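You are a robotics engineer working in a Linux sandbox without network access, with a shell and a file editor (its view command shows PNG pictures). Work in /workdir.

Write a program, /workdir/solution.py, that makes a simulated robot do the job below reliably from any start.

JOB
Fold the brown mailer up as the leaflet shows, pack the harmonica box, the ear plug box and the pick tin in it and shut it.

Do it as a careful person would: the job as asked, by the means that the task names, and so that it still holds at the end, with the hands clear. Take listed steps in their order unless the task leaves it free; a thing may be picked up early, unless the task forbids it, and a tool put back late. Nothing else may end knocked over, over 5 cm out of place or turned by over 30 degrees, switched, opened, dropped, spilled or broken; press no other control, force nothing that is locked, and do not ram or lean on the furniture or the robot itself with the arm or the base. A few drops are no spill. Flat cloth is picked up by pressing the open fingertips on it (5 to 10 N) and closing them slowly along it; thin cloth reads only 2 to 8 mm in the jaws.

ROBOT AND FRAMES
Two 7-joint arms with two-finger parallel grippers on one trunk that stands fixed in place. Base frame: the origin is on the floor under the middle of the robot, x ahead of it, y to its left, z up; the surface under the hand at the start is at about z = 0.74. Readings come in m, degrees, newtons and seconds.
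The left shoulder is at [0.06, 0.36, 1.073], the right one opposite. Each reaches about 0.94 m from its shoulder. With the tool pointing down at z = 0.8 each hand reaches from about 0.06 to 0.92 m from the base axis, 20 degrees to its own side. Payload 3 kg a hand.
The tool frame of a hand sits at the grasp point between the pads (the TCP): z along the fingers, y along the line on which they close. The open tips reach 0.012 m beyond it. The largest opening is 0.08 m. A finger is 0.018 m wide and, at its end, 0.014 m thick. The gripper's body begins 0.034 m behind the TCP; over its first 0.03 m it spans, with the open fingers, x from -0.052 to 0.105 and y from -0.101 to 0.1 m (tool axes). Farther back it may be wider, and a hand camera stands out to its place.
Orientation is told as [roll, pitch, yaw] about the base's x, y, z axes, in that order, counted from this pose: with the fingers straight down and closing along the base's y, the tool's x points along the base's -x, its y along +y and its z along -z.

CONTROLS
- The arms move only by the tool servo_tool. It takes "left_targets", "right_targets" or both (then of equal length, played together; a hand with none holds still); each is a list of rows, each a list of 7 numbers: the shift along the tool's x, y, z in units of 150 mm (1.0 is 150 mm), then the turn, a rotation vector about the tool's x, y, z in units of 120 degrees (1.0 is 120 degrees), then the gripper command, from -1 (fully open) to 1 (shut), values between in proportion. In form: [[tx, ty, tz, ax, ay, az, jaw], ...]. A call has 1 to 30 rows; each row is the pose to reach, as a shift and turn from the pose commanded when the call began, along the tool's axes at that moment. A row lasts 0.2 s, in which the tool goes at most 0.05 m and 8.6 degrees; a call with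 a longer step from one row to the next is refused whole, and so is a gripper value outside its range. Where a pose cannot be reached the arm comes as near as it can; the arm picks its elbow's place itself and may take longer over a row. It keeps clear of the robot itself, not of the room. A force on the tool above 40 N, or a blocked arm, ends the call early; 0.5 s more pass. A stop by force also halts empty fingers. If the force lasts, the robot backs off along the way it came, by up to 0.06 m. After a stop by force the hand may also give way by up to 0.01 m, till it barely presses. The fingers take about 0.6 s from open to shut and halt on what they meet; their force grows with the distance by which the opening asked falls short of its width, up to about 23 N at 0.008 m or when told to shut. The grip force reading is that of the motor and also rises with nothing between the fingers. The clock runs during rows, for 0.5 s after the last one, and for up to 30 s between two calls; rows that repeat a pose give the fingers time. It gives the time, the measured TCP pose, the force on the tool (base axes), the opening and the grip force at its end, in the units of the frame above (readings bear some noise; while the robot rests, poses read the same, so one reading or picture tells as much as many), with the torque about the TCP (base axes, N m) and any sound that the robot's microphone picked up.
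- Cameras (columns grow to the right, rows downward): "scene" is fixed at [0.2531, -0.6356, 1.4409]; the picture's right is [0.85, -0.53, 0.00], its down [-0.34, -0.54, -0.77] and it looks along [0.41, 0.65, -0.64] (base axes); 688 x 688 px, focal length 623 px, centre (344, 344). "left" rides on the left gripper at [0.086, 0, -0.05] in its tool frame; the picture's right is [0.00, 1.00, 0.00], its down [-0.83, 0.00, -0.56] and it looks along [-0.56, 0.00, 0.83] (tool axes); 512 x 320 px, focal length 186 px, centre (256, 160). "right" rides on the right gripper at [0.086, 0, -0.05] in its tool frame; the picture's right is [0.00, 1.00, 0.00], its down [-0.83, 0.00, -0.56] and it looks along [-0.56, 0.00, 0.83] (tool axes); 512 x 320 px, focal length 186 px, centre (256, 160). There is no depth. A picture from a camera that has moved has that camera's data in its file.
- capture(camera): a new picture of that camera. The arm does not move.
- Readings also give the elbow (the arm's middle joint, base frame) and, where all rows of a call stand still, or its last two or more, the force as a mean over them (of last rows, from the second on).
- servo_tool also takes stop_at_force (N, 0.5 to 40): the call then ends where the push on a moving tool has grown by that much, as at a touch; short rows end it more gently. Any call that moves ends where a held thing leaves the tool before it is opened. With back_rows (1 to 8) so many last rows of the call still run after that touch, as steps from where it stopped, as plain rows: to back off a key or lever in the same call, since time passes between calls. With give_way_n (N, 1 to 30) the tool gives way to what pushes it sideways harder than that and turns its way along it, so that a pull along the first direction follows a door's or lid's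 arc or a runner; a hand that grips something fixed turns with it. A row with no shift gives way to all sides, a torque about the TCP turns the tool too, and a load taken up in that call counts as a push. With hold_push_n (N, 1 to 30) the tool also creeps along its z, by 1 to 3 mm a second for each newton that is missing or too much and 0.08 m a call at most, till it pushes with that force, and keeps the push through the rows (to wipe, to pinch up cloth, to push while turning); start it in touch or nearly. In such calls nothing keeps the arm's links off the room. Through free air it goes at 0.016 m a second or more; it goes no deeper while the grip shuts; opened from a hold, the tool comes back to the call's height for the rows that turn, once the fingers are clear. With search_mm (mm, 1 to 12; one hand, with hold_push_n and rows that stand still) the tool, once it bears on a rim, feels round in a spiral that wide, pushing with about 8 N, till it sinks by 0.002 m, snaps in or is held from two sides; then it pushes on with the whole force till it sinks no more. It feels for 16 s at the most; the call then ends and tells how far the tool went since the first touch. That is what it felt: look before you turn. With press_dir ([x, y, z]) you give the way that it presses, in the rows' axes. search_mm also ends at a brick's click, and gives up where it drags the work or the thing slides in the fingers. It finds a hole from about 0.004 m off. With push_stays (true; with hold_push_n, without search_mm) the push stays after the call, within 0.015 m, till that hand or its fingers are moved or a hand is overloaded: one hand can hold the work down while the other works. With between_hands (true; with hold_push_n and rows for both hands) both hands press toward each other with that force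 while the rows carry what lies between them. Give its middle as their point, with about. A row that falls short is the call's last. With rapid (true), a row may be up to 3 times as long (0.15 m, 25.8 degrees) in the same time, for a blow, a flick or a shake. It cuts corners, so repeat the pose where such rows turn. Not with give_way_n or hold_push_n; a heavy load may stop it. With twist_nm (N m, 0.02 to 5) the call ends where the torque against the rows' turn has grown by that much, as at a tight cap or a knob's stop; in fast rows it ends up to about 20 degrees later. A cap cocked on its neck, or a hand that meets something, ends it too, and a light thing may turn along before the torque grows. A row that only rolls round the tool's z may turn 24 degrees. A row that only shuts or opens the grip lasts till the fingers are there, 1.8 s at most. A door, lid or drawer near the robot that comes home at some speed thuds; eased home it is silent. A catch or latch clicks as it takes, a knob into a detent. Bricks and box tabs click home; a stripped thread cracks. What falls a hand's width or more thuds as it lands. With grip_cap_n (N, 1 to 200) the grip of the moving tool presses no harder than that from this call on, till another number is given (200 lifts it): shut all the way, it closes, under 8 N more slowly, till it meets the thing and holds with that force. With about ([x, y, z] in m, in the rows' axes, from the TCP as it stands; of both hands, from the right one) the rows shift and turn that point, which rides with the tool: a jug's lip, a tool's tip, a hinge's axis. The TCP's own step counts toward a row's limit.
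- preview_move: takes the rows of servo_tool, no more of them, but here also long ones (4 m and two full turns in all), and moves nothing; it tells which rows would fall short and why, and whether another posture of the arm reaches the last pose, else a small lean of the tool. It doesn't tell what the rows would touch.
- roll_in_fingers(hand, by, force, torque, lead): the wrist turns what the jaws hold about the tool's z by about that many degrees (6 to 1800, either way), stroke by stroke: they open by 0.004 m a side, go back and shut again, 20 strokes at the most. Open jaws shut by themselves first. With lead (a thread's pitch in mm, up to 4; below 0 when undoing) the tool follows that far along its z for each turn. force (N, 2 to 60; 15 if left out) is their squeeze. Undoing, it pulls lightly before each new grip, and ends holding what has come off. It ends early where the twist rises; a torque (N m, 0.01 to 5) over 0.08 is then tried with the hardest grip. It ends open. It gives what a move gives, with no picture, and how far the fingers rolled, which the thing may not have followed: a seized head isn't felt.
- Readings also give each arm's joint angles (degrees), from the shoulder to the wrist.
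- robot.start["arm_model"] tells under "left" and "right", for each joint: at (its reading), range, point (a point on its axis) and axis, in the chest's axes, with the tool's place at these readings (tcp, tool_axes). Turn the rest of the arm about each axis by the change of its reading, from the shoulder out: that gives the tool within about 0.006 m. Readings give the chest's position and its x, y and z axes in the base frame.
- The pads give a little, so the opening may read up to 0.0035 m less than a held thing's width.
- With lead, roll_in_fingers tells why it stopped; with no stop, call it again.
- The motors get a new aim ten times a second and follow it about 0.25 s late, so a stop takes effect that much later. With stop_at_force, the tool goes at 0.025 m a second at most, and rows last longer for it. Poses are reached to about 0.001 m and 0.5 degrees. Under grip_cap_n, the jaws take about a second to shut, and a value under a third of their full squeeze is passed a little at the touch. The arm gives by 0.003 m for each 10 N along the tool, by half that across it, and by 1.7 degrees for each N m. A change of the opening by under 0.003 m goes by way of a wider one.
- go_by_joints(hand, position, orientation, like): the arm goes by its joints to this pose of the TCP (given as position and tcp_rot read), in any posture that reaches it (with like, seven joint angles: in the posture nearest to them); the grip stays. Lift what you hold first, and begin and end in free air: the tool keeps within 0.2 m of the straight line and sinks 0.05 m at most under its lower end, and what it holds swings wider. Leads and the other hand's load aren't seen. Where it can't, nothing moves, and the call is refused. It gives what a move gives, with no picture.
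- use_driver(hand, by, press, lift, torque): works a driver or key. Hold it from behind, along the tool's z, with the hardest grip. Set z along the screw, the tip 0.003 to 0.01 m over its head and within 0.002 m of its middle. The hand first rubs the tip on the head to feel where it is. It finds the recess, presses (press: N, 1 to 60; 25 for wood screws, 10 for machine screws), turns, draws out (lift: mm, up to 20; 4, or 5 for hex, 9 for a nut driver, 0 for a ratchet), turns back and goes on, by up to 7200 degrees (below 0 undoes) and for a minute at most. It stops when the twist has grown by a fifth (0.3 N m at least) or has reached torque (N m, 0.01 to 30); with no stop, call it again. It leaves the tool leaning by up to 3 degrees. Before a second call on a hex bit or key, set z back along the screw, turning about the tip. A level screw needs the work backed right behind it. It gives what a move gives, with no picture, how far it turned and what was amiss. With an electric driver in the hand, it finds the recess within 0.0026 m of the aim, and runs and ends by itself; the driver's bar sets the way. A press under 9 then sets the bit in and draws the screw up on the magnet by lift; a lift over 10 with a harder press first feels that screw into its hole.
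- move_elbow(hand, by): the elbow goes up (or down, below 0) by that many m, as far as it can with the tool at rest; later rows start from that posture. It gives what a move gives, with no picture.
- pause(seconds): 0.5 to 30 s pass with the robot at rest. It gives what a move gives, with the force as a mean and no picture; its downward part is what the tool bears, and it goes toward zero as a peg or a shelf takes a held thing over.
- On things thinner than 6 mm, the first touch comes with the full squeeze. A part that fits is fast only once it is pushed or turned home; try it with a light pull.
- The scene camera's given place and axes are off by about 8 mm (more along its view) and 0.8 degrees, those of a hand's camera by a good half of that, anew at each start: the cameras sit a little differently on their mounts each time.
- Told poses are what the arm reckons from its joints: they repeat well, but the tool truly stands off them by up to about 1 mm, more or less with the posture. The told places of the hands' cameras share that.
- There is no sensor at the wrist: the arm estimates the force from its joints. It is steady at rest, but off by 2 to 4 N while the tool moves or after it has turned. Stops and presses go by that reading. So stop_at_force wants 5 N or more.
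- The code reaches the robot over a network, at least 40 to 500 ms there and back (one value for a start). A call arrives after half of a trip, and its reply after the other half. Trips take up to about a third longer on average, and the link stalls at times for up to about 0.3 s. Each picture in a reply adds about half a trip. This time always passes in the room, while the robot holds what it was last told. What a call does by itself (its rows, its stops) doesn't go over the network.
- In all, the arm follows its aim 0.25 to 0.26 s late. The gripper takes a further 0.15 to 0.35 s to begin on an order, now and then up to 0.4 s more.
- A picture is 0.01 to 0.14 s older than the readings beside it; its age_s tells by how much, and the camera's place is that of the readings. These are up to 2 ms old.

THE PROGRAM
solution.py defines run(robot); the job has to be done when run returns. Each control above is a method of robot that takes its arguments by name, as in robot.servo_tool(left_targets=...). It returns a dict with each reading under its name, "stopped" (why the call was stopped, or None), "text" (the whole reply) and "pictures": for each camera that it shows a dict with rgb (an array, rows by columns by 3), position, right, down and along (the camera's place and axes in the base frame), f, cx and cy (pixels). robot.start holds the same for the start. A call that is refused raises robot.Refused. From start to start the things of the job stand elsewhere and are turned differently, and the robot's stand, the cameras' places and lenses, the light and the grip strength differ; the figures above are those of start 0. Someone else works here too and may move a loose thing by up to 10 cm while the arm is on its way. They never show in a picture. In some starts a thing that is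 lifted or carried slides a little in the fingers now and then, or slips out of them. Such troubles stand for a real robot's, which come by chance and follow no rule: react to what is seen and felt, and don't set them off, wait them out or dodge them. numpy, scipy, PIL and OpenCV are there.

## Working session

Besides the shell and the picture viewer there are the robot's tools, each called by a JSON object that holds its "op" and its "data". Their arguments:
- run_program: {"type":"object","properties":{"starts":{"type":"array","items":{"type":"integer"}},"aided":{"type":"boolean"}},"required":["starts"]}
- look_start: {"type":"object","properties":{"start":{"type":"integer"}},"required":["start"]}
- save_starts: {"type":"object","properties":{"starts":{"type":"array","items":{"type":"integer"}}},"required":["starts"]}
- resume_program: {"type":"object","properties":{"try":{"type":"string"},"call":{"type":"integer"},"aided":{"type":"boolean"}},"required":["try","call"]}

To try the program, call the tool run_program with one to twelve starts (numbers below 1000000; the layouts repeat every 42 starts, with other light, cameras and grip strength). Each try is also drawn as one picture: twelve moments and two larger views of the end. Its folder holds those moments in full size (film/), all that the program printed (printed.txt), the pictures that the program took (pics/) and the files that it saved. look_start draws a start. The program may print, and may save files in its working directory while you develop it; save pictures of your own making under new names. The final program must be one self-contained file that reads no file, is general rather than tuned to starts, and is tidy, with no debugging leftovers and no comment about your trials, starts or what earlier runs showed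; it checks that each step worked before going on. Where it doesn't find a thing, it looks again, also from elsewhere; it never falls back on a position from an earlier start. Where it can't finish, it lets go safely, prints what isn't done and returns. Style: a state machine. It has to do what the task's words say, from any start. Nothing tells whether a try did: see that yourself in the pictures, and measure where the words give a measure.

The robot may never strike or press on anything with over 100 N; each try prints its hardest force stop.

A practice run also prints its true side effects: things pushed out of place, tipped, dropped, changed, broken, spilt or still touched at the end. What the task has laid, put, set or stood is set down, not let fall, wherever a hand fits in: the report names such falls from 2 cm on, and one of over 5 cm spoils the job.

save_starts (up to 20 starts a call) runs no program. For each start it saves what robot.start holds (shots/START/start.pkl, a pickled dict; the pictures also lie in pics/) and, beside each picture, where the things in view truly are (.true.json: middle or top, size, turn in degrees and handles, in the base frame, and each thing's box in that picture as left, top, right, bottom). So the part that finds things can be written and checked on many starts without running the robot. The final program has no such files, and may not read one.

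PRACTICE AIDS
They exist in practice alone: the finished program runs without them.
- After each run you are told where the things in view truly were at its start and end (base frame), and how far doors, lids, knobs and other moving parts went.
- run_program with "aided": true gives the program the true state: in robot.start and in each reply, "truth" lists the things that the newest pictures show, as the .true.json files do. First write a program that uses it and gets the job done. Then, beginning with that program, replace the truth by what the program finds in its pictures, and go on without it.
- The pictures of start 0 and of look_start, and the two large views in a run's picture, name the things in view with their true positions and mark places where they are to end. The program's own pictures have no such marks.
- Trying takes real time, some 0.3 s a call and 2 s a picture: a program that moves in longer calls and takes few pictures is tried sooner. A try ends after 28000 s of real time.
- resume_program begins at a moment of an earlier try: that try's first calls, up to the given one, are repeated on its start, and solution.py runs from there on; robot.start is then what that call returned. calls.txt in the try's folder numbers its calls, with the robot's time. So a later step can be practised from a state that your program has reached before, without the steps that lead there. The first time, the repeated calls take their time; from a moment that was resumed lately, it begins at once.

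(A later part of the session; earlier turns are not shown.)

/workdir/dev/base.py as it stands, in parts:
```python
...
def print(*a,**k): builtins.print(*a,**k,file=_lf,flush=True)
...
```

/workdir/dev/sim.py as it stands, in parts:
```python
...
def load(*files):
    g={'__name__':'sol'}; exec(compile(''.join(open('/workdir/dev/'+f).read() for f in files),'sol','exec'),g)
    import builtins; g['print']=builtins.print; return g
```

```bash
cd /workdir; cat dev/j.py; echo ------; cat dev/k.py; echo ------; cat dev/e15.py; echo -----
```

```text
def side(s,lean,cam=1):
    """body along X, leaning outward on side s; cam=1: camera inward/up, -1 outward"""
    return rx(-s*lean)@rz(90*s*cam)@R0
def tips(gap,which=(1,-1)):
    return np.array([(x,f*(gap/2+y),12.) for f in which for x in(-8.7,8.7) for y in(0,13.5)])
class Job:
    def __init__(s,robot):
        s.A=A=Arms(Rec(robot)); s.robot=robot; s.locate()
    def locate(s): s.c,s.M=frame(s.A)
    def ang(s,n): return s.A.T['brown mailer '+{v:k for k,v in SH.items()}[n]]['now']
    def way(s,p,R,at=(0,0,12),gap=None,**k):
        return Way(s.c+s.M@(np.array(p,float)-R@np.array(at,float)),s.M@R,gap,**k)
    def low(s,p,R,gap,**k):
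        """tip centre over p[:2], lowest point at p[2]"""
        dz=(tips(gap)@R.T)[:,2].min()-(R@[0,0,12.])[2]
        return s.way((p[0],p[1],p[2]-dz),R,gap=gap,**k)
    def hold(s,h,x,y,R,gap,z=3,depth=5):
        s.A.go(h,s.low((x,y,z+100),R,gap),s.low((x,y,z+8),R,gap,v=25),free=True)
        s.A.go(h,s.low((x,y,z+2),R,gap,v=3),s.low((x,y,z-depth),R,gap,v=1.5)); log(s.A,'hold',h[0])
    def up(s,h,dz=130):
        A=s.A; A.go(h,Way(A.p[h]+[0,0,10],v=5),Way(A.p[h]+[0,0,dz],v=30),free=True)
    def pinch(s,h,H,az,L,yaw,top=40,m=5,cap=6,depth=4,t0=-1.7):
        """H hinge point, az outward direction, L length; yaw of the hand (az+-90)"""
        A=s.A; u=np.array([cosd(az),sind(az),0]); ax=np.cross(u,[0,0,1]); Rv=rz(yaw)@R0; sg=np.sign(Rv[:,1]@u)
        R=lambda t:rmat(ax*np.radians(t))@Rv
        P=np.array([*H,0])+u*(L+m-91)
        W=lambda z,t,g,d=0,**k:s.way(P+u*d+[0,0,z],R(t),at=(0,-sg*(g/2+11),12),**k)
        A.go(h,W(80,t0,80,gap=80),W(11,t0,80,v=25),free=True)
        A.go(h,W(5,t0,80,v=3),W(3-depth,t0,80,v=1.5)); log(A,'down',h[0])
        A.go(h,Way(gap=0,rows=1),grip_cap_n=cap); log(A,'shut',h[0])
        g=A.last[h+'_grip_width']*1000
        A.go(h,*[W(3-depth-np.interp(t,[t0,2],[0,2]),t,g,(80-g)/2) for t in (0,2,*np.arange(4,top+1,3))]); log(A,'roll',h[0])
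        g2=A.last[h+'_grip_width']*1000
        A.go(h,Way(gap=min(80,g2+6),rows=2),grip_cap_n=200)
        A.go(h,W(10,top,g,8,v=4),W(25,top-10,g,15,gap=80,v=8),W(70,0,80,15,v=20),free=True); log(A,'rel',h[0]); s.locate()
    def front(s,top=138):
        A=s.A
        s.pinch('left',(-49,30),180,74,-90)
        A.go('left',s.way((0,45,150),rz(-90)@R0))
        s.hold('left',25,40,ry(10)@rz(-179)@R0,60)
        R=side(-1,15,-1); y=-72; L=lambda x,z,**k:s.low((x-13.5,y,z),R,0,**k)
        A.go('right',L(-133,100),L(-133,9,v=25),free=True)
        A.go('right',L(-130,4,v=3),L(-120,4,v=3),*[L(-46-73*cosd(a),73*sind(a)-12,v=6) for a in range(15,66,10)]); log(A,'lift2','r')
        A.go('right',L(-100,50,v=8),L(-100,42,v=8),*[L(-49-60*cosd(a)-1.5*sind(a),1.5+60*sind(a)-1.5*cosd(a),v=9) for a in np.linspace(60,top,8)]); log(A,'over','r')
        A.go('right',*[L(-49-60*cosd(a),1.5+60*sind(a),v=12) for a in np.linspace(top,.58*top-25,6)]); s.up('right'); log(A,'rel','r')
        s.up('left'); A.go('left',s.way((0,200,180),rz(-90)@R0),s.way((0,200,180),R0))
    def ear(s,sd,f):
        """f=-1 front, +1 back"""
        A=s.A; h='left' if sd>0 else 'right'; R=side(sd,62); z=25; xh=f*(49+z/np.tan(np.radians(max(40,s.ang('FW' if f<0 else 'BW')))))
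        def P(e,rho,corner,**k):
            return s.way((xh-f*(rho*sind(e)-1.5*cosd(e))+f*corner*13.5,sd*(84.8+rho*cosd(e)+1.5*sind(e)),z),R,at=(8.7,0,12),gap=0,**k)
        A.go(h,s.way((f*80,sd*160,120),R,gap=0),s.way((f*80,sd*150,z),R,at=(8.7,0,12),v=25),P(-15,33,1,v=15),free=True)
        A.go(h,*[P(e,33,1,v=7) for e in (0,20,40,60,80)],P(85,32,-1,v=7)); log(A,'ear90',h[0])
        A.go(h,*[P(e,30,-1,v=6) for e in (100,120,135,145)]); log(A,'ear135',h[0])
        A.go(h,*[P(e,30,-1,v=10) for e in (130,100,60)],s.way((0,sd*160,60),R),s.way((0,sd*200,150),R)); log(A,'rel',h[0])
    def roll(s,sd,x=0):
        A=s.A; h='left' if sd>0 else 'right'
        def pt(a,b,r):
            d=lambda t:np.array([cosd(t),sind(t)])
            return np.array([88.2,1.5])+73.1*d(a)+6.8*d(a+b/2)+r*d(a+b)-1.5*d(a+b+90)
        def L(q,lean,dz=0,**k): return s.way((x,sd*q[0],q[1]),rx(-sd*lean)@R0,at=(0,-sd*53,12-dz),gap=80,**k)
        A.go(h,L((252,80),0),L((252,12),0,v=25),free=True)
        A.go(h,L((250,4),0,v=4),L((238,4),0,v=4),*[L(pt(0,b,69),l,12,v=6) for b,l in ((20,0),(30,0),(40,0),(50,0),(60,0),(70,0),(80,0))]); log(A,'lift',h[0])
        A.go(h,*[L(pt(a,b,57),0,v=8) for a,b in ((5,85),(15,85),(30,85),(45,85),(60,85),(75,85),(88,85))]); log(A,'up',h[0])
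        def G(y,z,g,**k): return s.way((x,sd*y,z),R0,at=(0,sd*g/2,12),gap=g,**k)
        A.go(h,*[L(pt(90,b,57),0,v=6) for b in (95,105,115)]); log(A,'over',h[0])
        A.go(h,*[G(y,z,g,rows=2) for y,z,g in ((112,50,70),(102,48,60),(92,46,50),(90,42,44),(90,38,38),(90,35,32))]); log(A,'down',h[0])
        for g in (26,20,16,13,10): A.go(h,G(89.7,35,g,rows=2)); log(A,f'g{g}',h[0])
        A.go(h,Way(gap=0,rows=2)); log(A,'pinch',h[0])
        A.go(h,Way(gap=30,rows=3)); log(A,'open',h[0]); s.up(h); log(A,'up',h[0])
PIV={'FW':(-49,0),'BW':(49,0),'LID':(122.1,0),'TF':(216.6,0),'LO':(0,88.2),'LT':(0,161.3),'LI':(0,168.1),'RO':(0,-88.2),'RT':(0,-161.3),'RI':(0,-168.1)}
def frame(A):
    T={t['name']:t for t in A.last['truth']}; P=[];Q=[]
    for k,v in SH.items():
        t=T.get('brown mailer '+k)
        if t and v in PIV and 'pivot' in t and t['pivot'][2]<.7435: P.append(complex(*PIV[v])); Q.append(complex(*t['pivot'][:2])*1000)
    if len(P)<3:
        c=np.array(A.T['brown mailer']['centre'])*1000; c[2]=740
        return c,rz(A.T['brown mailer']['yaw']+90)
    P,Q=np.array(P),np.array(Q); r=((Q-Q.mean())*(P-P.mean()).conj()).sum(); r/=abs(r); c=Q.mean()-r*P.mean()
    return np.array([c.real,c.imag,740]),rz(np.degrees(np.angle(r)))
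------
class Job(Job):
    def poke(s,h,H,az,L,R,top=55,itf=5,gap=0,half=11.7):
        A=s.A; u=np.array([cosd(az),sind(az)])
        def P(r,z,**k): return s.low((*(np.array(H)+u*(r+half)),z),R,gap,**k)
        A.go(h,P(L+9,100),P(L+9,5,v=20),free=True)
        z=1.3
        A.go(h,P(L+7,3,v=3),P(L+3,z,v=1),P(L-itf,z,v=1)); log(A,'touch',h[0])
        arc=lambda a,r,**k:P(r*cosd(a)+1.4*sind(a),z+1.5+r*sind(a)-1.4*cosd(a),**k)
        ap=0
        for a in (top/4,top/2,top):
            A.go(h,*[arc(b,L-itf) for b in np.linspace(ap,a,9)[1:]]); ap=a; log(A,f'a{a}',h[0])
        A.go(h,arc(top+3,L+6,v=3),Way(arc(top+3,L+6).p+[0,0,40],v=15))
    def front(s,top=138):
        A=s.A
        A.go('left',s.way((25,100,200),side(1,22,-1)))
        s.hold('left',25,25,side(1,22,-1),80,depth=10)
        s.poke('right',(-49,-32),180,73.4,side(-1,22,-1)); s.up('left'); A.go('right',s.way((-130,-100,150),side(-1,15,-1)))
        s.hold('left',25,40,ry(10)@rz(-179)@R0,60,depth=7); s.locate()
        R=side(-1,15,-1); y=-72; L=lambda x,z,**k:s.low((x-11.7,y,z),R,0,**k)
        A.go('right',L(-133,100),L(-133,9,v=25),free=True)
        A.go('right',L(-130,6,v=3),L(-120,6,v=3),*[L(-46-73*cosd(a),73*sind(a)-12,v=6) for a in range(15,66,10)]); log(A,'lift2','r')
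        A.go('right',L(-100,50,v=8),L(-100,42,v=8),*[L(-49-60*cosd(a)-1.5*sind(a),1.5+60*sind(a)-1.5*cosd(a),v=9) for a in np.linspace(60,top,8)]); log(A,'over','r')
        A.go('right',*[L(-49-60*cosd(a),1.5+60*sind(a),v=12) for a in np.linspace(top,.58*top-25,6)]); s.up('right'); log(A,'rel','r')
        s.up('left'); A.go('left',s.way((0,200,180),rz(-90)@R0),s.way((0,200,180),R0))
------
def run(robot,shot=None):
    J=Job(robot); A=J.A
    if shot: A.shot=shot
    Rd=ry(30)@R0
    def look(): A.go('left',Way(campose(J.c+J.M@[-60,80,170],Rd),Rd),free=True); A.snap('left'); print(angs(A,True))
    A.go('right',Way([450,-300,1050],R0,0)); look(); J.locate()
    J.front()
    J.hold("right",0,-145,side(-1,22,-1),55,depth=8); J.locate(); J.ear(1,-1); J.locate()
    J.poke('left',(0,168.1),90,71.2,side(1,0,-1),top=45,itf=3,gap=26,half=8.7); print(angs(A))
    J.roll(1); A.snap('scene'); A.snap('left')
-----
```

```bash
cd /workdir; ls start0/pics shots/7 shots/7/pics v tmp; cat dev/tools.py; cat dev/last.sh; cat dev/pics.py; cat dev/ls.py; python3 - <<'E'
import json,glob
for f in glob.glob('shots/7/pics/*scene.true.json'):
    d=json.load(open(f))
    for t in (d if isinstance(d,list) else d.get('things',d)): print(t)
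E
```

```text
shots/7:
pics
start.pkl

shots/7/pics:
000_left.json
000_left.png
000_left.true.json
000_right.json
000_right.png
000_right.true.json
000_scene.json
000_scene.png
000_scene.true.json

start0/pics:
000_left.json
000_left.png
000_right.json
000_right.png
000_scene.json
000_scene.png

tmp:
log.txt
rec.pkl

v:
a.png
b.png
import pickle,json,glob,numpy as np,cv2
from PIL import Image
def proj(pic,P):
    d=np.asarray(P,float)-pic['position']; z=d@pic['along']
    return np.stack([pic['cx']+pic['f']*(d@pic['right'])/z,pic['cy']+pic['f']*(d@pic['down'])/z],-1),z
def ortho(pic,c,a,xr,yr,res,z=0.743):
    xs=np.arange(xr[1],xr[0],-res); ys=np.arange(yr[1],yr[0],-res)
    X,Y=np.meshgrid(xs,ys,indexing='ij')
    P=np.stack([c[0]+np.cos(a)*X-np.sin(a)*Y,c[1]+np.sin(a)*X+np.cos(a)*Y,0*X+z],-1)
    uv,d=proj(pic,P); uv[d<0]=-9
    return cv2.remap(pic['rgb'],(uv[...,0]-.5).astype('f4'),(uv[...,1]-.5).astype('f4'),cv2.INTER_CUBIC)
def truth(s):
    T={}
    for f in glob.glob(f'/workdir/shots/{s}/pics/*.true.json'):
        for t in json.load(open(f))['things']: T[t['name']]=t
    return T
def start(s): return pickle.load(open(f'/workdir/shots/{s}/start.pkl','rb'))
def loadpic(path):
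    p={k:(np.array(v) if isinstance(v,list) else v) for k,v in json.load(open(path[:-4]+'.json')).items()}
    p['rgb']=np.array(Image.open(path).convert('RGB')); return p
def sheet(ims,cols,path='/workdir/v/a.png',labels=None):
    h=max(i.shape[0] for i in ims); w=max(i.shape[1] for i in ims)
    rows=-(-len(ims)//cols); out=np.zeros((rows*h,cols*w,3),'u1')
    for k,i in enumerate(ims):
        i=np.ascontiguousarray(i).copy()
        if labels: cv2.putText(i,str(labels[k]),(3,14),0,0.5,(0,0,0),3); cv2.putText(i,str(labels[k]),(3,14),0,0.5,(255,255,0),1)
        out[k//cols*h:k//cols*h+i.shape[0],k%cols*w:k%cols*w+i.shape[1]]=i
    Image.fromarray(out).save(path)
def recs(run):
    out=[]
    with open(run+'/rec.pkl','rb') as f:
        while True:
            try: out.append(pickle.load(f))
            except EOFError: return out
def lastrun(k=-1): return sorted(glob.glob('/workdir/runs/*'),key=lambda s:int(s.split('/')[-1].split('_')[0]))[k]
cd /workdir; for d in $(ls -dv runs/* | tail -${2:-1}); do echo == $d; cat $d/log.txt | cut -c1-${3:-170} | tail -n ${1:-60}; done
import sys; sys.path.insert(0,'/workdir/dev')
from tools import *
# pics.py [pattern] [cols] [x0,y0,x1,y1,scale] [run]
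a=sys.argv[1:]+[None]*4
fs=sorted(glob.glob((('/workdir/runs/'+a[3]) if a[3] else lastrun())+'/pics/*'+(a[0] or '')+'*.png')); ims=[np.array(Image.open(f).convert('RGB')) for f in fs]
if a[2] and a[2]!='-':
    x0,y0,x1,y1,k=eval(a[2]); ims=[cv2.resize(i[y0:y1,x0:x1],None,fx=k,fy=k,interpolation=cv2.INTER_CUBIC) for i in ims]
sheet(ims,int(a[1] or 3),labels=[f.split('/')[-1][:-4] for f in fs])
import sys,os; sys.path.insert(0,'/workdir/dev'); os.chdir('/workdir/tmp')
from sim import *
f=sys.argv[1].split(','); kw=eval('dict(%s)'%sys.argv[2]); tags=sys.argv[3].split(',') if len(sys.argv)>3 else []
g=load('base.py',*f); S=Sim(**kw)
try: g['run'](S,lambda t:S.shot(t) if t in tags else None)
finally:
    if S.frames: S.save()
{'name': 'brown mailer', 'centre': [0.61, 0.136, 0.741], 'size': [0.176, 0.098, 0.003], 'yaw': -91.0, 'tilt': 0, 'foot_top_z': [0.74, 0.743], 'box': [167, 400, 333, 482]}
{'name': 'harmonica box', 'centre': [0.559, -0.185, 0.751], 'size': [0.106, 0.032, 0.022], 'yaw': -11.0, 'tilt': 0, 'foot_top_z': [0.74, 0.762], 'box': [378, 335, 451, 370]}
{'name': 'brown mailer inside', 'top': [0.614, 0.136, 0.743], 'size': [0.132, 0.071], 'yaw': -91.0}
{'name': 'ear plug box', 'centre': [0.47, -0.102, 0.749], 'size': [0.068, 0.048, 0.018], 'yaw': 80.0, 'tilt': 0, 'foot_top_z': [0.74, 0.758], 'box': [420, 365, 480, 401]}
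{'name': 'pick tin', 'centre': [0.672, -0.17, 0.748], 'size': [0.061, 0.037, 0.017], 'yaw': -82.0, 'tilt': 0, 'foot_top_z': [0.74, 0.757], 'box': [322, 333, 357, 357]}
{'name': 'brown mailer left front ear', 'centre': [0.527, 0.243, 0.741], 'handles': [[0.531, 0.258, 0.741]], 'moves': 'turns', 'axis': [1.0, -0.01, 0.0], 'pivot': [0.525, 0.222, 0.741], 'now': -0.0, 'shut_open': [90.0, 0.0], 'box': [220, 479, 304, 516]}
{'name': 'folded blue baby shirt', 'centre': [0.595, -0.345, 0.77], 'size': [0.163, 0.178, 0.02], 'yaw': -89.0, 'tilt': 0, 'foot_top_z': [0.76, 0.78], 'box': [374, 294, 492, 330]}
{'name': 'brown mailer left outer wall', 'centre': [0.612, 0.261, 0.741], 'moves': 'turns', 'axis': [1.0, -0.01, 0.0], 'pivot': [0.611, 0.224, 0.741], 'now': -0.0, 'shut_open': [90.0, 0.0], 'box': [112, 457, 242, 517]}
{'name': 'brown mailer front wall', 'centre': [0.525, 0.137, 0.741], 'moves': 'turns', 'axis': [0.01, 1.0, 0.0], 'pivot': [0.561, 0.136, 0.741], 'now': -0.0, 'shut_open': [90.0, 0.0], 'box': [244, 416, 387, 499]}
{'name': 'brown mailer left wall top', 'centre': [0.612, 0.301, 0.741], 'moves': 'turns', 'axis': [1.0, -0.01, 0.0], 'pivot': [0.612, 0.297, 0.741], 'now': 0.0, 'shut_open': [90.0, 0.0], 'box': [112, 489, 190, 519]}
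{'name': 'folded grey baby shirt', 'centre': [0.603, -0.342, 0.75], 'size': [0.163, 0.178, 0.02], 'yaw': -91.0, 'tilt': 0, 'foot_top_z': [0.738, 0.762], 'box': [369, 317, 488, 343]}
{'name': 'mailer leaflet', 'centre': [0.825, -0.285, 0.873], 'size': [0.42, 0.193, 0.265], 'yaw': -89.0, 'tilt': 0, 'foot_top_z': [0.74, 1.005], 'box': [170, 151, 396, 363]}
{'name': 'brown mailer left inner wall', 'centre': [0.612, 0.34, 0.741], 'handles': [[0.613, 0.368, 0.741]], 'moves': 'turns', 'axis': [1.0, -0.01, 0.0], 'pivot': [0.612, 0.304, 0.741], 'now': 0.0, 'shut_open': [90.0, 0.0], 'box': [52, 492, 186, 560]}
{'name': 'brown mailer left back ear', 'centre': [0.695, 0.242, 0.741], 'handles': [[0.692, 0.257, 0.741]], 'moves': 'turns', 'axis': [1.0, -0.01, 0.0], 'pivot': [0.697, 0.22, 0.741], 'now': 0.0, 'shut_open': [90.0, 0.0], 'box': [98, 442, 166, 475]}
{'name': 'brown mailer back wall', 'centre': [0.696, 0.135, 0.741], 'moves': 'turns', 'axis': [-0.01, -1.0, 0.0], 'pivot': [0.659, 0.135, 0.741], 'now': -0.0, 'shut_open': [90.0, 0.0], 'box': [118, 390, 262, 457]}
{'name': 'brown mailer right inner wall', 'centre': [0.609, -0.068, 0.741], 'handles': [[0.608, -0.096, 0.741]], 'moves': 'turns', 'axis': [-1.0, 0.01, 0.0], 'pivot': [0.609, -0.032, 0.741], 'now': 0.0, 'shut_open': [90.0, 0.0], 'box': [301, 364, 385, 394]}
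```

```bash
cd /workdir; cat dev/sim.py; cat dev/e9.py
```

```text
"""My own rough stand-in for the robot, for planning motions."""
import numpy as np, mujoco, cv2, sys, pickle
from scipy.spatial.transform import Rotation as Rot
from scipy.spatial import ConvexHull
sys.path.insert(0,'/workdir/dev')
import tools
R0=np.diag([-1.,1.,-1.])
def rmat(v): return Rot.from_rotvec(v).as_matrix()
def rvec(R): return Rot.from_matrix(R).as_rotvec()
def rect(x0,x1,y0,y1): return [(x0,y0),(x1,y0),(x1,y1),(x0,y1)]
# name: parent, pivot, axis, crease length, outline
PAN={'base':(None,(0,0),None,0,rect(-49,49,-88.2,88.2)),
 'FW':('base',(-49,0),(0,1,0),170,rect(-123,-49,-86,86)),
 'BW':('base',(49,0),(0,-1,0),170,rect(49,122.1,-86,86)),
 'LID':('BW',(122.1,0),(0,-1,0),154,rect(122.1,216.6,-78,78)),
 'TF':('LID',(216.6,0),(0,-1,0),144,[(216.6,-72),(257,-72),(275,-65),(282,-47),(282,47),(275,65),(257,72),(216.6,72)])}
for n,s in(('L',1),('R',-1)):
    m=lambda P,sx=1:[(sx*x,s*y) for x,y in P]
    ear=[(52.5,84.8),(119.5,84.8),(119,104),(104,129),(56,129),(52.5,125)]
    PAN[n+'FE']=('FW',(-86,s*84.8),(s,0,0),67,m(ear,-1))
    PAN[n+'BE']=('BW',(86,s*84.8),(s,0,0),67,m(ear))
    PAN[n+'O']=('base',(0,s*88.2),(s,0,0),100,m(rect(-50.5,50.5,88.2,161.3)))
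    PAN[n+'T']=(n+'O',(0,s*161.3),(s,0,0),101,m(rect(-46,46,161.3,168.1)))
    PAN[n+'I']=(n+'T',(0,s*168.1),(s,0,0),92,m([(-46,168.1),(46,168.1),(43,239.3),(-43,239.3)]))
    PAN[n+'W']=('LID',(168,s*77.2),(s,0,0),84,m([(126,77.2),(209,77.2),(186,140.5),(165,140.5),(146,121),(133,100)]))
LONG={'FW':'front wall','BW':'back wall','LID':'lid','TF':'tuck flap'}
for n,w in(('L','left'),('R','right')):
    LONG.update({n+'FE':w+' front ear',n+'BE':w+' back ear',n+'O':w+' outer wall',n+'T':w+' wall top',n+'I':w+' inner wall',n+'W':w+' lid wing'})
def slab(P,t=1.5): return np.array([(x,y,z) for x,y in P for z in(-t,t)],float)
def stack(L): return np.array([(sx*x,y,z) for z,x,y0,y1 in L for sx in(-1,1) for y in(y0,y1)],float)
def cyl(r,z0,z1,n=12): return np.array([(r*np.cos(a),r*np.sin(a),z) for a in np.arange(n)*2*np.pi/n for z in(z0,z1)])
def box(c,h,R=np.eye(3)): return np.array([(a,b,d) for a in(-1,1) for b in(-1,1) for d in(-1,1)])*h@R.T+c
Rs=rmat([0,np.radians(55),0])
HAND={'body':stack([(-34,17,-92,92),(-40,21,-101,100),(-85,26,-103,100),(-104,31,-96,70)]),'l7':cyl(44,-108,-290),
 'pilot':stack([(-108,22,-88,0),(-140,22,-88,0)]),
 'cam':box([86,0,-50],[14,14,14],Rs),'stalk':box([52,0,-74],[5,5,35],Rs)}
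FING={'tip':stack([(12,8.7,0,13.5),(-6,8.8,0,14.5)]),'root':stack([(-6,8.8,8,14.5),(-27,10.5,17,26),(-36,10.5,17,26)])}
ITEMS={'harmonica box':(106,32,22,.08,(40,70,170)),'ear plug box':(68,48,18,.03,(40,150,70)),'pick tin':(61,37,17,.03,(200,40,40))}
class Refused(Exception): pass
def fk(mod,q):
    R=np.eye(3); t=np.zeros(3); P=[];Ax=[]
    for p,a,d in zip(mod['point'],mod['axis'],np.radians(np.array(q)-mod['at'])):
        p=np.array(p);a=np.array(a); P.append(R@p+t); Ax.append(R@a)
        r=rmat(a*d); t=t+R@(p-r@p); R=R@r
    o=np.array([0,0,1.073])
    return R@mod['tcp']+t+o,R@np.array(mod['tool_axes']).T,np.array(P)+o,np.array(Ax)
def ik(mod,q,p,R):
    rg=np.array(mod['range']); q=np.array(q,float); mid=rg.mean(1); hw=(rg[:,1]-rg[:,0])/2
    for it in range(40):
        t,Rc,P,Ax=fk(mod,q); e=np.r_[p-t,0.3*rvec(R@Rc.T)]
        if it>1 and np.abs(e).max()<3e-4: break
        J=np.vstack([np.cross(Ax,t-P).T,0.3*Ax.T]); Ji=J.T@np.linalg.inv(J@J.T+1e-4*np.eye(6))
        u=(q-mid)/hw; g=-(0.02*u*[0,0,1,0,.5,0,0]+0.08*u**7) if it<3 else 0*u
        q=np.clip(q+np.clip(np.degrees(Ji@e+(np.eye(7)-Ji@J)@g),-12,12),rg[:,0],rg[:,1])
    return q,np.linalg.norm(e)
class Sim:
    Refused=Refused
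    def __init__(s,start=1,pose=None,mu_f=0.6,mu_c=0.5,mu_t=0.55,kk=1.0,angles=None,lock=(),items=True):
        T=tools.truth(start); st=tools.start(start); s.mod=st['arm_model']; s.kk=kk
        s.meshes={}; s.col={}
        def geom(name,V,col,cls,mass=None):
            s.meshes[name]=V/1000; s.col[name]=col
            return f'<geom name="{name}" type="mesh" mesh="{name}" class="{cls}"'+(f' mass="{mass}"' if mass else '')+'/>'
        def body(n):
            par,pv,ax,L,P=PAN[n]; V=slab(P)-[*pv,0]
            g=geom(n,V,(190,145,95),'card',max(ConvexHull(P).volume*0.5e-6,5e-4))+''.join(body(k) for k in PAN if PAN[k][0]==n)
            if par is None: return g
            d=(np.array(pv)-PAN[par][1])/1000
            return f'<body name="{n}" pos="{d[0]} {d[1]} 0"><joint name="{n}" axis="{ax[0]} {ax[1]} {ax[2]}" range="-60 {138 if n in ("FW","BW") else 152}" damping="{L*3e-5}" armature="2e-5" frictionloss="{L*1e-5}"/>{g}</body>'
        if pose is None: pose=(*T['brown mailer']['centre'][:2],T['brown mailer']['yaw']+90)
        sh=np.array(T.get('folded blue baby shirt',{'centre':[.545,-.295,.77]})['centre']); s.off=off=sh-[.545,-.295,.77]
        x=f'<body name="base" pos="{pose[0]} {pose[1]} 0.7415" euler="0 0 {pose[2]}"><freejoint name="base"/>{body("base")}</body>'
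        s.boxes={}
        def sbox(n,c,h,col,cls='table',e=''):
            s.boxes[n]=np.array(h); s.col[n]=col
            return f'<geom name="{n}" type="box" pos="{c[0]} {c[1]} {c[2]}" size="{h[0]} {h[1]} {h[2]}" class="{cls}" {e}/>'
        x+='<geom name="table" type="plane" pos="0 0 0.74" size="2 2 .1" class="table"/>'
        x+=sbox('tabletop',off+[.655,-.3,.72],[.3,.73,.0195],(225,195,130),e='contype="0" conaffinity="0"')
        x+=sbox('shirts',off+[.55,-.295,.76],[.093,.083,.02],(70,120,170))+sbox('leaflet',off+[.775,-.225,.873],[.004,.21,.15],(230,230,230),e='euler="0 28 0"')
        x+=sbox('roomwall',off+[1.0,0,1.2],[.02,1,.46],None)
        for n,(a,b,c,m,col) in ITEMS.items():
            if items and n in T:
                t=T[n]; x+=f'<body name="{n}" pos="{t["centre"][0]} {t["centre"][1]} {0.74+c/2000}" euler="0 0 {t["yaw"]}"><freejoint name="{n}"/>'+sbox(n,[0,0,0],np.array([a,b,c])/2000,col,'card',f'mass="{m}"')+'</body>'
        eq=''
        for h in('left','right'):
            H=h[0]; p=st[h+'_position']
            x+=f'<body name="{h}" pos="{p[0]} {p[1]} {p[2]}" quat="0 0 1 0" gravcomp="1"><freejoint name="{h}"/><inertial pos="0 0 0" mass="3" diaginertia=".03 .03 .03"/>'
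            for k,V in HAND.items(): x+=geom(H+'.'+k,V,(50,50,50) if k in('cam','stalk') else (225,225,240) if h=='left' else (240,225,225),'hand')
            for sg,f in((1,'p'),(-1,'m')):
                x+=f'<body name="{H}{f}" gravcomp="1"><joint name="{H}{f}" type="slide" axis="0 {sg} 0" range="0 0.0402" damping="60" armature="0.3"/>'+''.join(geom(f'{H}.{k}{f}',V*[1,sg,1],(60,60,60) if k=='tip' else (170,170,170),'finger',.01) for k,V in FING.items())+'</body>'
            x+='</body>'; eq+=f'<joint joint1="{H}p" joint2="{H}m" solref="0.004 1"/>'
            x+=f'<body name="{H}w" mocap="true" pos="0 {2 if H=="l" else -2} 2">'+geom(H+'.wrist',cyl(50,-55,55),(200,200,200),'arm'+H)+'</body>'
            x+=f'<body name="{H}f" mocap="true" pos="1 {2 if H=="l" else -2} 2">'+geom(H+'.fore',cyl(55,0,390),(200,200,200),'arm'+H)+'</body>'
        ex=''.join(f'<exclude body1="{a}" body2="{b}"/>' for h in('left','right') for a,b in((h[0]+'p',h[0]+'m'),(h,h[0]+'w'),(h,h[0]+'f')))
        xml=f'''<mujoco><option timestep="0.002" integrator="implicitfast" cone="elliptic" impratio="5" noslip_iterations="0"/>
<default><geom solref="0.005 1" solimp="0.97 0.995 0.001"/><default class="card"><geom friction="{mu_c}"/></default><default class="table"><geom friction="{mu_t}" priority="1"/></default>
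<default class="hand"><geom friction="0.6" priority="2"/></default><default class="arml"><geom friction="0.6"/></default><default class="armr"><geom friction="0.6"/></default><default class="finger"><geom friction="{mu_f}" priority="2"/></default></default>
<asset>{''.join(f'<mesh name="{n}" vertex="{" ".join("%.5f"%v for v in V.ravel())}"/>' for n,V in s.meshes.items())}</asset>
<worldbody>{x}</worldbody><contact>{ex}</contact><equality>{eq}{''.join(f'<connect name="{n}lock" body1="{n}I" body2="base" anchor="0 {sg*.073} 0" active="false" solref="0.02 1"/>' for n,sg in(("L",1),("R",-1)))}</equality></mujoco>'''
        s.m=m=mujoco.MjModel.from_xml_string(xml); s.d=d=mujoco.MjData(m)
        for n,sg in(('L',1),('R',-1)): m.eq_data[m.eq(n+'lock').id,3:6]=[0,sg*.0814,0]
        s.names=[n for n in PAN if n!='base']; s.jid=[m.joint(n).id for n in s.names]; s.qa=m.jnt_qposadr[s.jid]; s.L=np.array([PAN[n][3] for n in s.names]); s.mx=np.zeros(16); s.rest=np.zeros(16)
        for n,v in (angles or {}).items():
            i=s.names.index(n); v=v if isinstance(v,tuple) else (v,v/.6+14); d.qpos[s.qa[i]]=np.radians(v[0]); s.mx[i]=v[1]; s.rest[i]=.59*max(0,v[1]-14)
        for n in lock: d.eq_active[m.eq(n+'lock').id]=1
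        s.cmd={h:[np.array(st[h+'_position']),R0.copy(),0.08] for h in('left','right')}; s.q={h:np.array(s.mod[h]['at']) for h in s.cmd}; s.cap={h:23 for h in s.cmd}
        s.F={h:np.zeros(3) for h in s.cmd}; s.con={}; s.sound=[]; s.frames=[]
        s.hid={h:(m.body(h).id,m.jnt_dofadr[m.joint(h).id],m.jnt_qposadr[m.joint(h[0]+'p').id],m.jnt_dofadr[m.joint(h[0]+'p').id]) for h in s.cmd}
        for h,(b,v,_,_) in s.hid.items(): m.dof_damping[v:v+3]=250; m.dof_damping[v+3:v+6]=2
        s.gn=[m.geom(i).name for i in range(m.ngeom)]
        mujoco.mj_forward(m,d); s.play({},0.3); s.con={}; s.start=s.reply(); s.start['arm_model']=s.mod
    def play(s,tg,dur):
        m,d=s.m,s.d; n=max(1,int(round(dur/0.004))); a={h:[c[0].copy(),c[1].copy(),c[2]] for h,c in s.cmd.items()}
        qs={}; dq=np.zeros(3); f6=np.zeros(6)
        for h in s.cmd:
            t=tg.get(h,a[h]); q0=np.roll(Rot.from_matrix(a[h][1]).as_quat(),1); q1=np.roll(Rot.from_matrix(t[1]).as_quat(),1)
            qs[h]=(a[h][0],t[0]-a[h][0],q0,q1*np.sign(q0@q1)-q0,t[2]); s.cmd[h]=list(t)
            if h in tg or d.time==0:
                s.q[h],e=ik(s.mod[h],s.q[h],t[0],t[1])
                if e>2e-3: s.con[(h,'UNREACH')]=max(s.con.get((h,'UNREACH'),0),e*1000)
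                _,_,P,Ax=fk(s.mod[h],s.q[h])
                for k,z in(('w',Ax[5]),('f',P[3]-P[5])):
                    i=m.body(h[0]+k).mocapid[0]; d.mocap_pos[i]=P[5]; mujoco.mju_quatZ2Vec(d.mocap_quat[i],z/np.linalg.norm(z))
        for i in range(n):
            u=(i+1)/n
            for h,(p0,dp,q0,dqq,g) in qs.items():
                b,v,fq,fv=s.hid[h]; R=d.xmat[b].reshape(3,3); e=p0+dp*u-d.xpos[b]; z=R[:,2]
                F=6600*e-3300*z*(z@e); s.F[h]=-F+250*d.qvel[v:v+3]; q=q0+dqq*u; mujoco.mju_normalize4(q); mujoco.mju_subQuat(dq,q,d.xquat[b])
                d.qfrc_applied[v:v+3]=F; d.qfrc_applied[v+3:v+6]=34*dq
                d.qfrc_applied[fv:fv+2]=min(23,max(-s.cap[h],2900*((g if g>1e-4 else -.008)-d.qpos[fq]-d.qpos[fq+1])))
                m.dof_damping[fv:fv+2]=max(60,abs(d.qfrc_applied[fv])/0.067)
            if i%5==0:
                th=np.degrees(d.qpos[s.qa]); s.mx=np.maximum(s.mx,th)
                rg=14+.41*np.maximum(0,s.mx-14); s.rest=np.clip(s.rest,th-rg,th+rg); m.qpos_spring[s.qa]=np.radians(s.rest); m.jnt_stiffness[s.jid]=s.kk*s.L/170*np.interp(s.mx,[14,64,90,150],[.13,.104,.094,.085])/np.radians(rg)
                for k,sg in(('L',1),('R',-1)):
                    e=m.eq(k+'lock').id
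                    if not d.eq_active[e]:
                        B=d.body(k+'I'); Z=d.body('base'); tip=(B.xpos+B.xmat.reshape(3,3)[:,1]*sg*.073-Z.xpos)@Z.xmat.reshape(3,3)
                        if abs(tip[1]*sg-.0814)<.0012 and tip[2]<.0015: d.eq_active[e]=1; s.sound.append('click')
                tot={}
                for j in range(d.ncon):
                    g1,g2=d.contact.geom[j]; k=tuple(sorted((s.gn[g1],s.gn[g2])))
                    if 'table' in k and '.' not in k[0]: continue
                    mujoco.mj_contactForce(m,d,j,f6); tot[k]=tot.get(k,0)+f6[0]
                for k,f in tot.items(): s.con[k]=max(s.con.get(k,0),f)
            mujoco.mj_step(m,d,2)
    def reply(s,stopped=None):
        d=s.d; r={'stopped':stopped,'text':'t: 0'+('\n'+stopped if stopped else '')+''.join('\nsound: '+x for x in s.sound),'t':d.time,'pictures':{}}
        if s.sound: r['sound']='a click'
        s.sound=[]
        for h,(b,v,fq,fv) in s.hid.items():
            r[h+'_position']=d.xpos[b].round(4).tolist(); r[h+'_tcp_rot']=Rot.from_matrix(d.xmat[b].reshape(3,3)@R0).as_euler('xyz',degrees=True).round(2).tolist()
            r[h+'_wrist_force']=s.F[h].round(1).tolist(); r[h+'_grip_width']=d.qpos[fq]+d.qpos[fq+1]; r[h+'_joint angles']=s.q[h].round(1).tolist(); r[h+'_grasp_force']=max(0,-d.qfrc_applied[fv])
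        R=d.body('base').xmat.reshape(3,3)
        T=[{'name':'brown mailer','centre':d.body('base').xpos.tolist(),'yaw':np.degrees(np.arctan2(R[1,0],R[0,0]))-90,'tilt':int(round(np.degrees(np.arccos(min(1,R[2,2])))))}]
        T+=[{'name':'brown mailer '+LONG[n],'now':float(np.degrees(d.qpos[a]))} for n,a in zip(s.names,s.qa)]
        for n in ITEMS:
            if n in s.boxes:
                R=d.body(n).xmat.reshape(3,3); T.append({'name':n,'centre':d.body(n).xpos.tolist(),'yaw':np.degrees(np.arctan2(R[1,0],R[0,0])),'tilt':int(round(np.degrees(np.arccos(min(1,R[2,2])))))})
        r['truth']=T; r['contacts']=' '.join(f'{a}~{b}:{f:.0f}' for (a,b),f in s.con.items() if f>(.3 if '.' in a+b else 2)); s.con={}
        return r
    def servo_tool(s,left_targets=None,right_targets=None,stop_at_force=None,grip_cap_n=None):
        P={h:np.array(x) for h,x in(('left',left_targets),('right',right_targets)) if x}; a={h:list(s.cmd[h]) for h in P}; F0=dict(s.F); stop=None
        if grip_cap_n:
            for h in P: s.cap[h]=min(23,grip_cap_n)
        for i in range(len(next(iter(P.values())))):
            tg={h:[a[h][0]+a[h][1]@x[i,:3]*.15,a[h][1]@rmat(np.radians(x[i,3:6]*120)),(1-x[i,6])*.04] for h,x in P.items()}
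            mv=max(np.linalg.norm(tg[h][0]-s.cmd[h][0])+np.linalg.norm(rvec(tg[h][1].T@s.cmd[h][1])) for h in P); dg=max(abs(tg[h][2]-s.cmd[h][2]) for h in P)
            s.play(tg,max(0.2,dg/.08*.7) if mv<1e-6 else 0.2)
            for h in s.cmd:
                if np.linalg.norm(s.F[h])>40 or (stop_at_force and h in P and np.linalg.norm(s.F[h]-F0[h])>stop_at_force): stop=f'stopped in row {i+1} ({h} hand): force; commanded pose'
            if stop:
                for h in P: b=s.hid[h][0]; s.cmd[h][:2]=s.d.xpos[b].copy(),s.d.xmat[b].reshape(3,3).copy()
                break
        s.play({},0.3); return s.reply(stop)
    def pause(s,seconds): s.play({},min(seconds,1)); return s.reply()
    def capture(s,camera): r=s.reply(); r['pictures']={camera:None}; return r
    def polys(s,skip=('fore',)):
        if not hasattr(s,'faces'):
            s.faces={n:(V,faces(V)) for n,V in {**s.meshes,**{n:box([0,0,0],h) for n,h in s.boxes.items()}}.items()}
        out=[]
        for n,(V,F) in s.faces.items():
            if s.col[n] is None or n[2:] in skip: continue
            o=s.d.geom(n) if n in s.boxes else s.d.body(int(s.m.geom(n).bodyid[0])); Wd=V@o.xmat.reshape(3,3).T+o.xpos
            out+=[(Wd[f],s.col[n]) for f in F]
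        return out
    def shot(s,label,views=((180,15),(90,10),(215,45)),span=.42,size=330,at=(0,0,.1)):
        B=s.d.body('base'); R=B.xmat.reshape(3,3); a=np.degrees(np.arctan2(R[1,0],R[0,0])); P=s.polys()
        for k,(az,el) in enumerate(views): s.frames.append((render(P,B.xpos+R@at,az+a,el,span,size),label if k==0 else ''))
    def save(s,cols=6,path='/workdir/v/a.png'): tools.sheet([f for f,_ in s.frames],cols,path,[l for _,l in s.frames])
def faces(V):
    H=ConvexHull(V); out=[]; seen=[]
    for e in H.equations:
        if any(np.abs(e-q).max()<1e-5 for q in seen): continue
        seen.append(e); i=np.where(np.abs(V@e[:3]+e[3])<1e-7)[0]; c=V[i]-V[i].mean(0); u=c[0]; w=np.cross(e[:3],u)
        out.append(i[np.argsort(np.arctan2(c@w,c@u))])
    return out
def render(polys,at,az,el,span,size):
    az,el=np.radians([az,el]); e=np.array([np.cos(az)*np.cos(el),np.sin(az)*np.cos(el),np.sin(el)]); r=np.array([-np.sin(az),np.cos(az),0]); C=np.array([r,np.cross(r,e),-e])
    im=np.full((size,size,3),255,'u1'); zb=np.full((size,size),1e9); Y,X=np.mgrid[:size,:size]
    for P,col in polys:
        Q=(P-at)@C.T*size/span+[size/2,size/2,0]; n=np.cross(Q-Q.mean(0),np.roll(Q,-1,0)-Q.mean(0)).sum(0); n/=np.linalg.norm(n)+1e-12
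        if n[2]>-1e-3: continue
        mk=np.zeros((size,size),'u1'); q=np.round(Q[:,:2]).astype('i4'); cv2.fillConvexPoly(mk,q,1); cv2.polylines(mk,[q],True,2); y,x=np.nonzero(mk)
        z=np.clip(Q[0,2]-(n[0]*(x-Q[0,0])+n[1]*(y-Q[0,1]))/n[2],Q[:,2].min(),Q[:,2].max()); ok=z<zb[y,x]; y,x=y[ok],x[ok]; zb[y,x]=z[ok]
        im[y,x]=np.outer(np.where(mk[y,x]==2,.45,1),np.array(col)*(.7+.3*abs(n@[.3,.5,.81])))
    return im
def load(*files):
    g={'__name__':'sol'}; exec(compile(''.join(open('/workdir/dev/'+f).read() for f in files),'sol','exec'),g)
    import builtins; g['print']=builtins.print; return g
class Job(Job):
    def pinch(s,h,H,az,L,yaw,top=40,cap=6,depth=4.5,t0=-2.2,hov=.6):
        A=s.A; u=np.array([cosd(az),sind(az),0]); ax=np.cross(u,[0,0,1]); Rv=rz(yaw)@R0; sg=np.sign(Rv[:,1]@u)
        R=lambda t:rmat(ax*np.radians(t))@Rv
        P=np.array([*H,0])+u*(L-93.5)
        W=lambda z,t,g,d=0,**k:s.way(P+u*(d-2)+[0,0,z],R(t),at=(0,-sg*(g/2+13.5),12),**k)
        A.go(h,W(60,t0,80,8,gap=80),W(11,t0,80,8,v=25),free=True)
        A.go(h,W(6,t0,80,8,v=3),W(3.5+hov,t0,80,8,v=1),W(3.5+hov,t0,80,v=2),W(3.5-depth,t0,80,v=1.2))
        A.go(h,Way(gap=0,rows=1),grip_cap_n=cap)
        g=A.last[h+'_grip_width']*1000
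        A.go(h,*[W(3.5-depth-np.interp(t,[t0,2],[0,1.5]),t,g,(80-g)/2) for t in (.5,*np.arange(4,top+1,3))])
        g2=A.last[h+'_grip_width']*1000; print(f' g {g:.1f} {g2:.1f}',angs(A))
        A.go(h,Way(gap=min(80,g2+6),rows=2),grip_cap_n=200)
        A.go(h,W(10,top,g,8,v=4),W(25,max(0,top-10),g,15,gap=80,v=8),W(50,0,80,15,v=20),free=True); s.locate()
        return g2>62
    def front(s,h='left',y=0,top=128):
        A=s.A; Rv=rz(-90)@R0; sg=np.sign(-Rv[0,1])
        def G(a,r,d,g,**k): return s.way((-49-r*cosd(a)-1.5*sind(a),y,1.5+r*sind(a)-1.5*cosd(a)),ry(d-90)@Rv,at=(0,sg*g/2,12),gap=g,**k)
        L=lambda x,z,**k:s.way((x,y,z),ry(-35)@Rv,at=(0,sg*53.5,12),gap=80,**k)
        A.go(h,L(-145,40),L(-145,5,v=15),free=True)
        A.go(h,L(-140,1.5,v=3),L(-126,1.5,v=3)); log(A,'under',h[0])
        A.go(h,*[G(a,r,d,g,v=6) for a,r,d,g in ((15,62,55,74),(25,58,55,60),(35,54,55,45),(45,52,55,30),(52,50,55,15),(55,50,55,3))],Way(gap=0,rows=3)); log(A,'grip',h[0])
        for a in (90,top,58,80):
            a0=s.ang('FW'); A.go(h,*[Way(w.p,w.R) for w in [G(b,50,b,3) for b in np.linspace(a0,a,8)]]); log(A,f'fw{a}',h[0])
        A.go(h,Way(gap=50,rows=3)); s.up(h,60); log(A,'rel',h[0]); s.locate()
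    def squeeze(s):
        A=s.A
        def both(*pts,**kw): return A.move(**{h:[s.way((0,sd*y,z),side(sd,l,-1),at=(-8.7,0,12),gap=26,v=v) for y,z,l,v in pts] for h,sd in(('left',1),('right',-1))},**kw)
        both((252,100,0,40),(252,8,0,25),free=True)
        both((252,3,0,3),(252,.7,0,1),(238.3,.7,0,2)); log(A,'touch')
        both((237.5,4,0,2),(236.5,15,0,4),(233,30,0,5)); log(A,'lift')
        arc=lambda a:(88.2+147*cosd(a),147*sind(a)-a/10,a/4,12)
        both(*[arc(a) for a in (20,30,40,50)]); log(A,'50')
        both(*[arc(a) for a in (60,70,80,88)]); log(A,'88')
        both((91,102,35,10)); log(A,'slide')
        both(*[(88.2-27*sind(b)+1.5*cosd(b),74.6+27*cosd(b)+1.5*sind(b),35,4) for b in (15,30,45,60)]); log(A,'b60')
        both(*[(88.2-30*sind(b)+1.5*cosd(b),74.6+30*cosd(b)+1.5*sind(b),35,4) for b in (75,90,100)]); log(A,'b100')
        both((65,100,35,10),(110,130,35,15),(200,170,20,25)); log(A,'rel')
    def roll(s,sd,x=0):
        A=s.A; h='left' if sd>0 else 'right'
        def pt(a,b,r):
            d=lambda t:np.array([cosd(t),sind(t)])
            return np.array([88.2,1.5])+73.1*d(a)+6.8*d(a+min(b,90))+r*d(a+b)-1.5*d(a+b+90)
        def L(q,lean,dz=0,**k): return s.way((x,sd*q[0],q[1]),rx(-sd*lean)@R0,at=(0,-sd*53,12-dz),gap=80,**k)
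        A.go(h,L((175,160),0),L((175,105),0,v=25),free=True)
        A.go(h,*[L(pt(a,b,50),0,v=8) for a,b in ((45,50),(60,55),(75,60),(88,65),(90,80))]); log(A,'up',h[0])
        def G(y,z,g,**k): return s.way((x,sd*y,z),R0,at=(0,sd*g/2,12),gap=g,**k)
        A.go(h,*[L(pt(90,b,52),0,v=6) for b in (95,105,115)]); log(A,'over',h[0])
        A.go(h,*[G(y,z,g,rows=2) for y,z,g in ((112,52,66),(102,50,56),(92,48,46),(90,44,42),(90,40,38),(90,37,32))]); log(A,'down',h[0])
        for g in (26,20,16,13,10): A.go(h,G(89.7,37,g,rows=2)); log(A,f'g{g}',h[0])
        A.go(h,Way(gap=0,rows=2)); log(A,'pinch',h[0])
        A.go(h,Way(gap=30,rows=3)); log(A,'open',h[0]); s.up(h); log(A,'up',h[0])
def run(robot,shot=None):
    J=Job(robot); A=J.A
    if shot: A.shot=shot
    Rd=ry(30)@R0
    def look(): A.go('left',Way(campose(J.c+J.M@[-60,0,260],Rd),Rd),free=True); A.snap('left'); print(angs(A,True))
    A.go('right',Way([450,-250,1050],R0,0)); look(); J.locate()
    if shot:
        J.squeeze(); J.locate(); A.go('right',J.way((60,-60,200),side(-1,20,-1))); J.hold('right',85,-50,side(-1,20,-1),50); J.roll(1); return
    if not shot:
      for kw in (dict(),dict(cap=4),dict(cap=9),dict(t0=-1.7),dict(t0=-2.7),dict(depth=3)):
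        print(kw,end=''); J.pinch('left',(-49,25),180,74,-90,top=10,**kw)
    for i in range(4):
        if J.pinch('left',(-49,25),180,74,-90): break
    J.front(y=25); A.go('left',J.way((0,200,180),R0))
    J.hold("right",0,-145,side(-1,22,-1),55); J.ear(1,-1); J.locate(); J.up('right')
    J.hold("left",0,145,side(1,22,-1),55); J.ear(-1,-1); J.locate(); J.up('left')
    look(); J.squeeze(); J.locate()
    A.go('right',J.way((60,-60,200),side(-1,20,-1))); J.hold('right',85,-50,side(-1,20,-1),50)
    J.roll(1); A.snap('scene')
```

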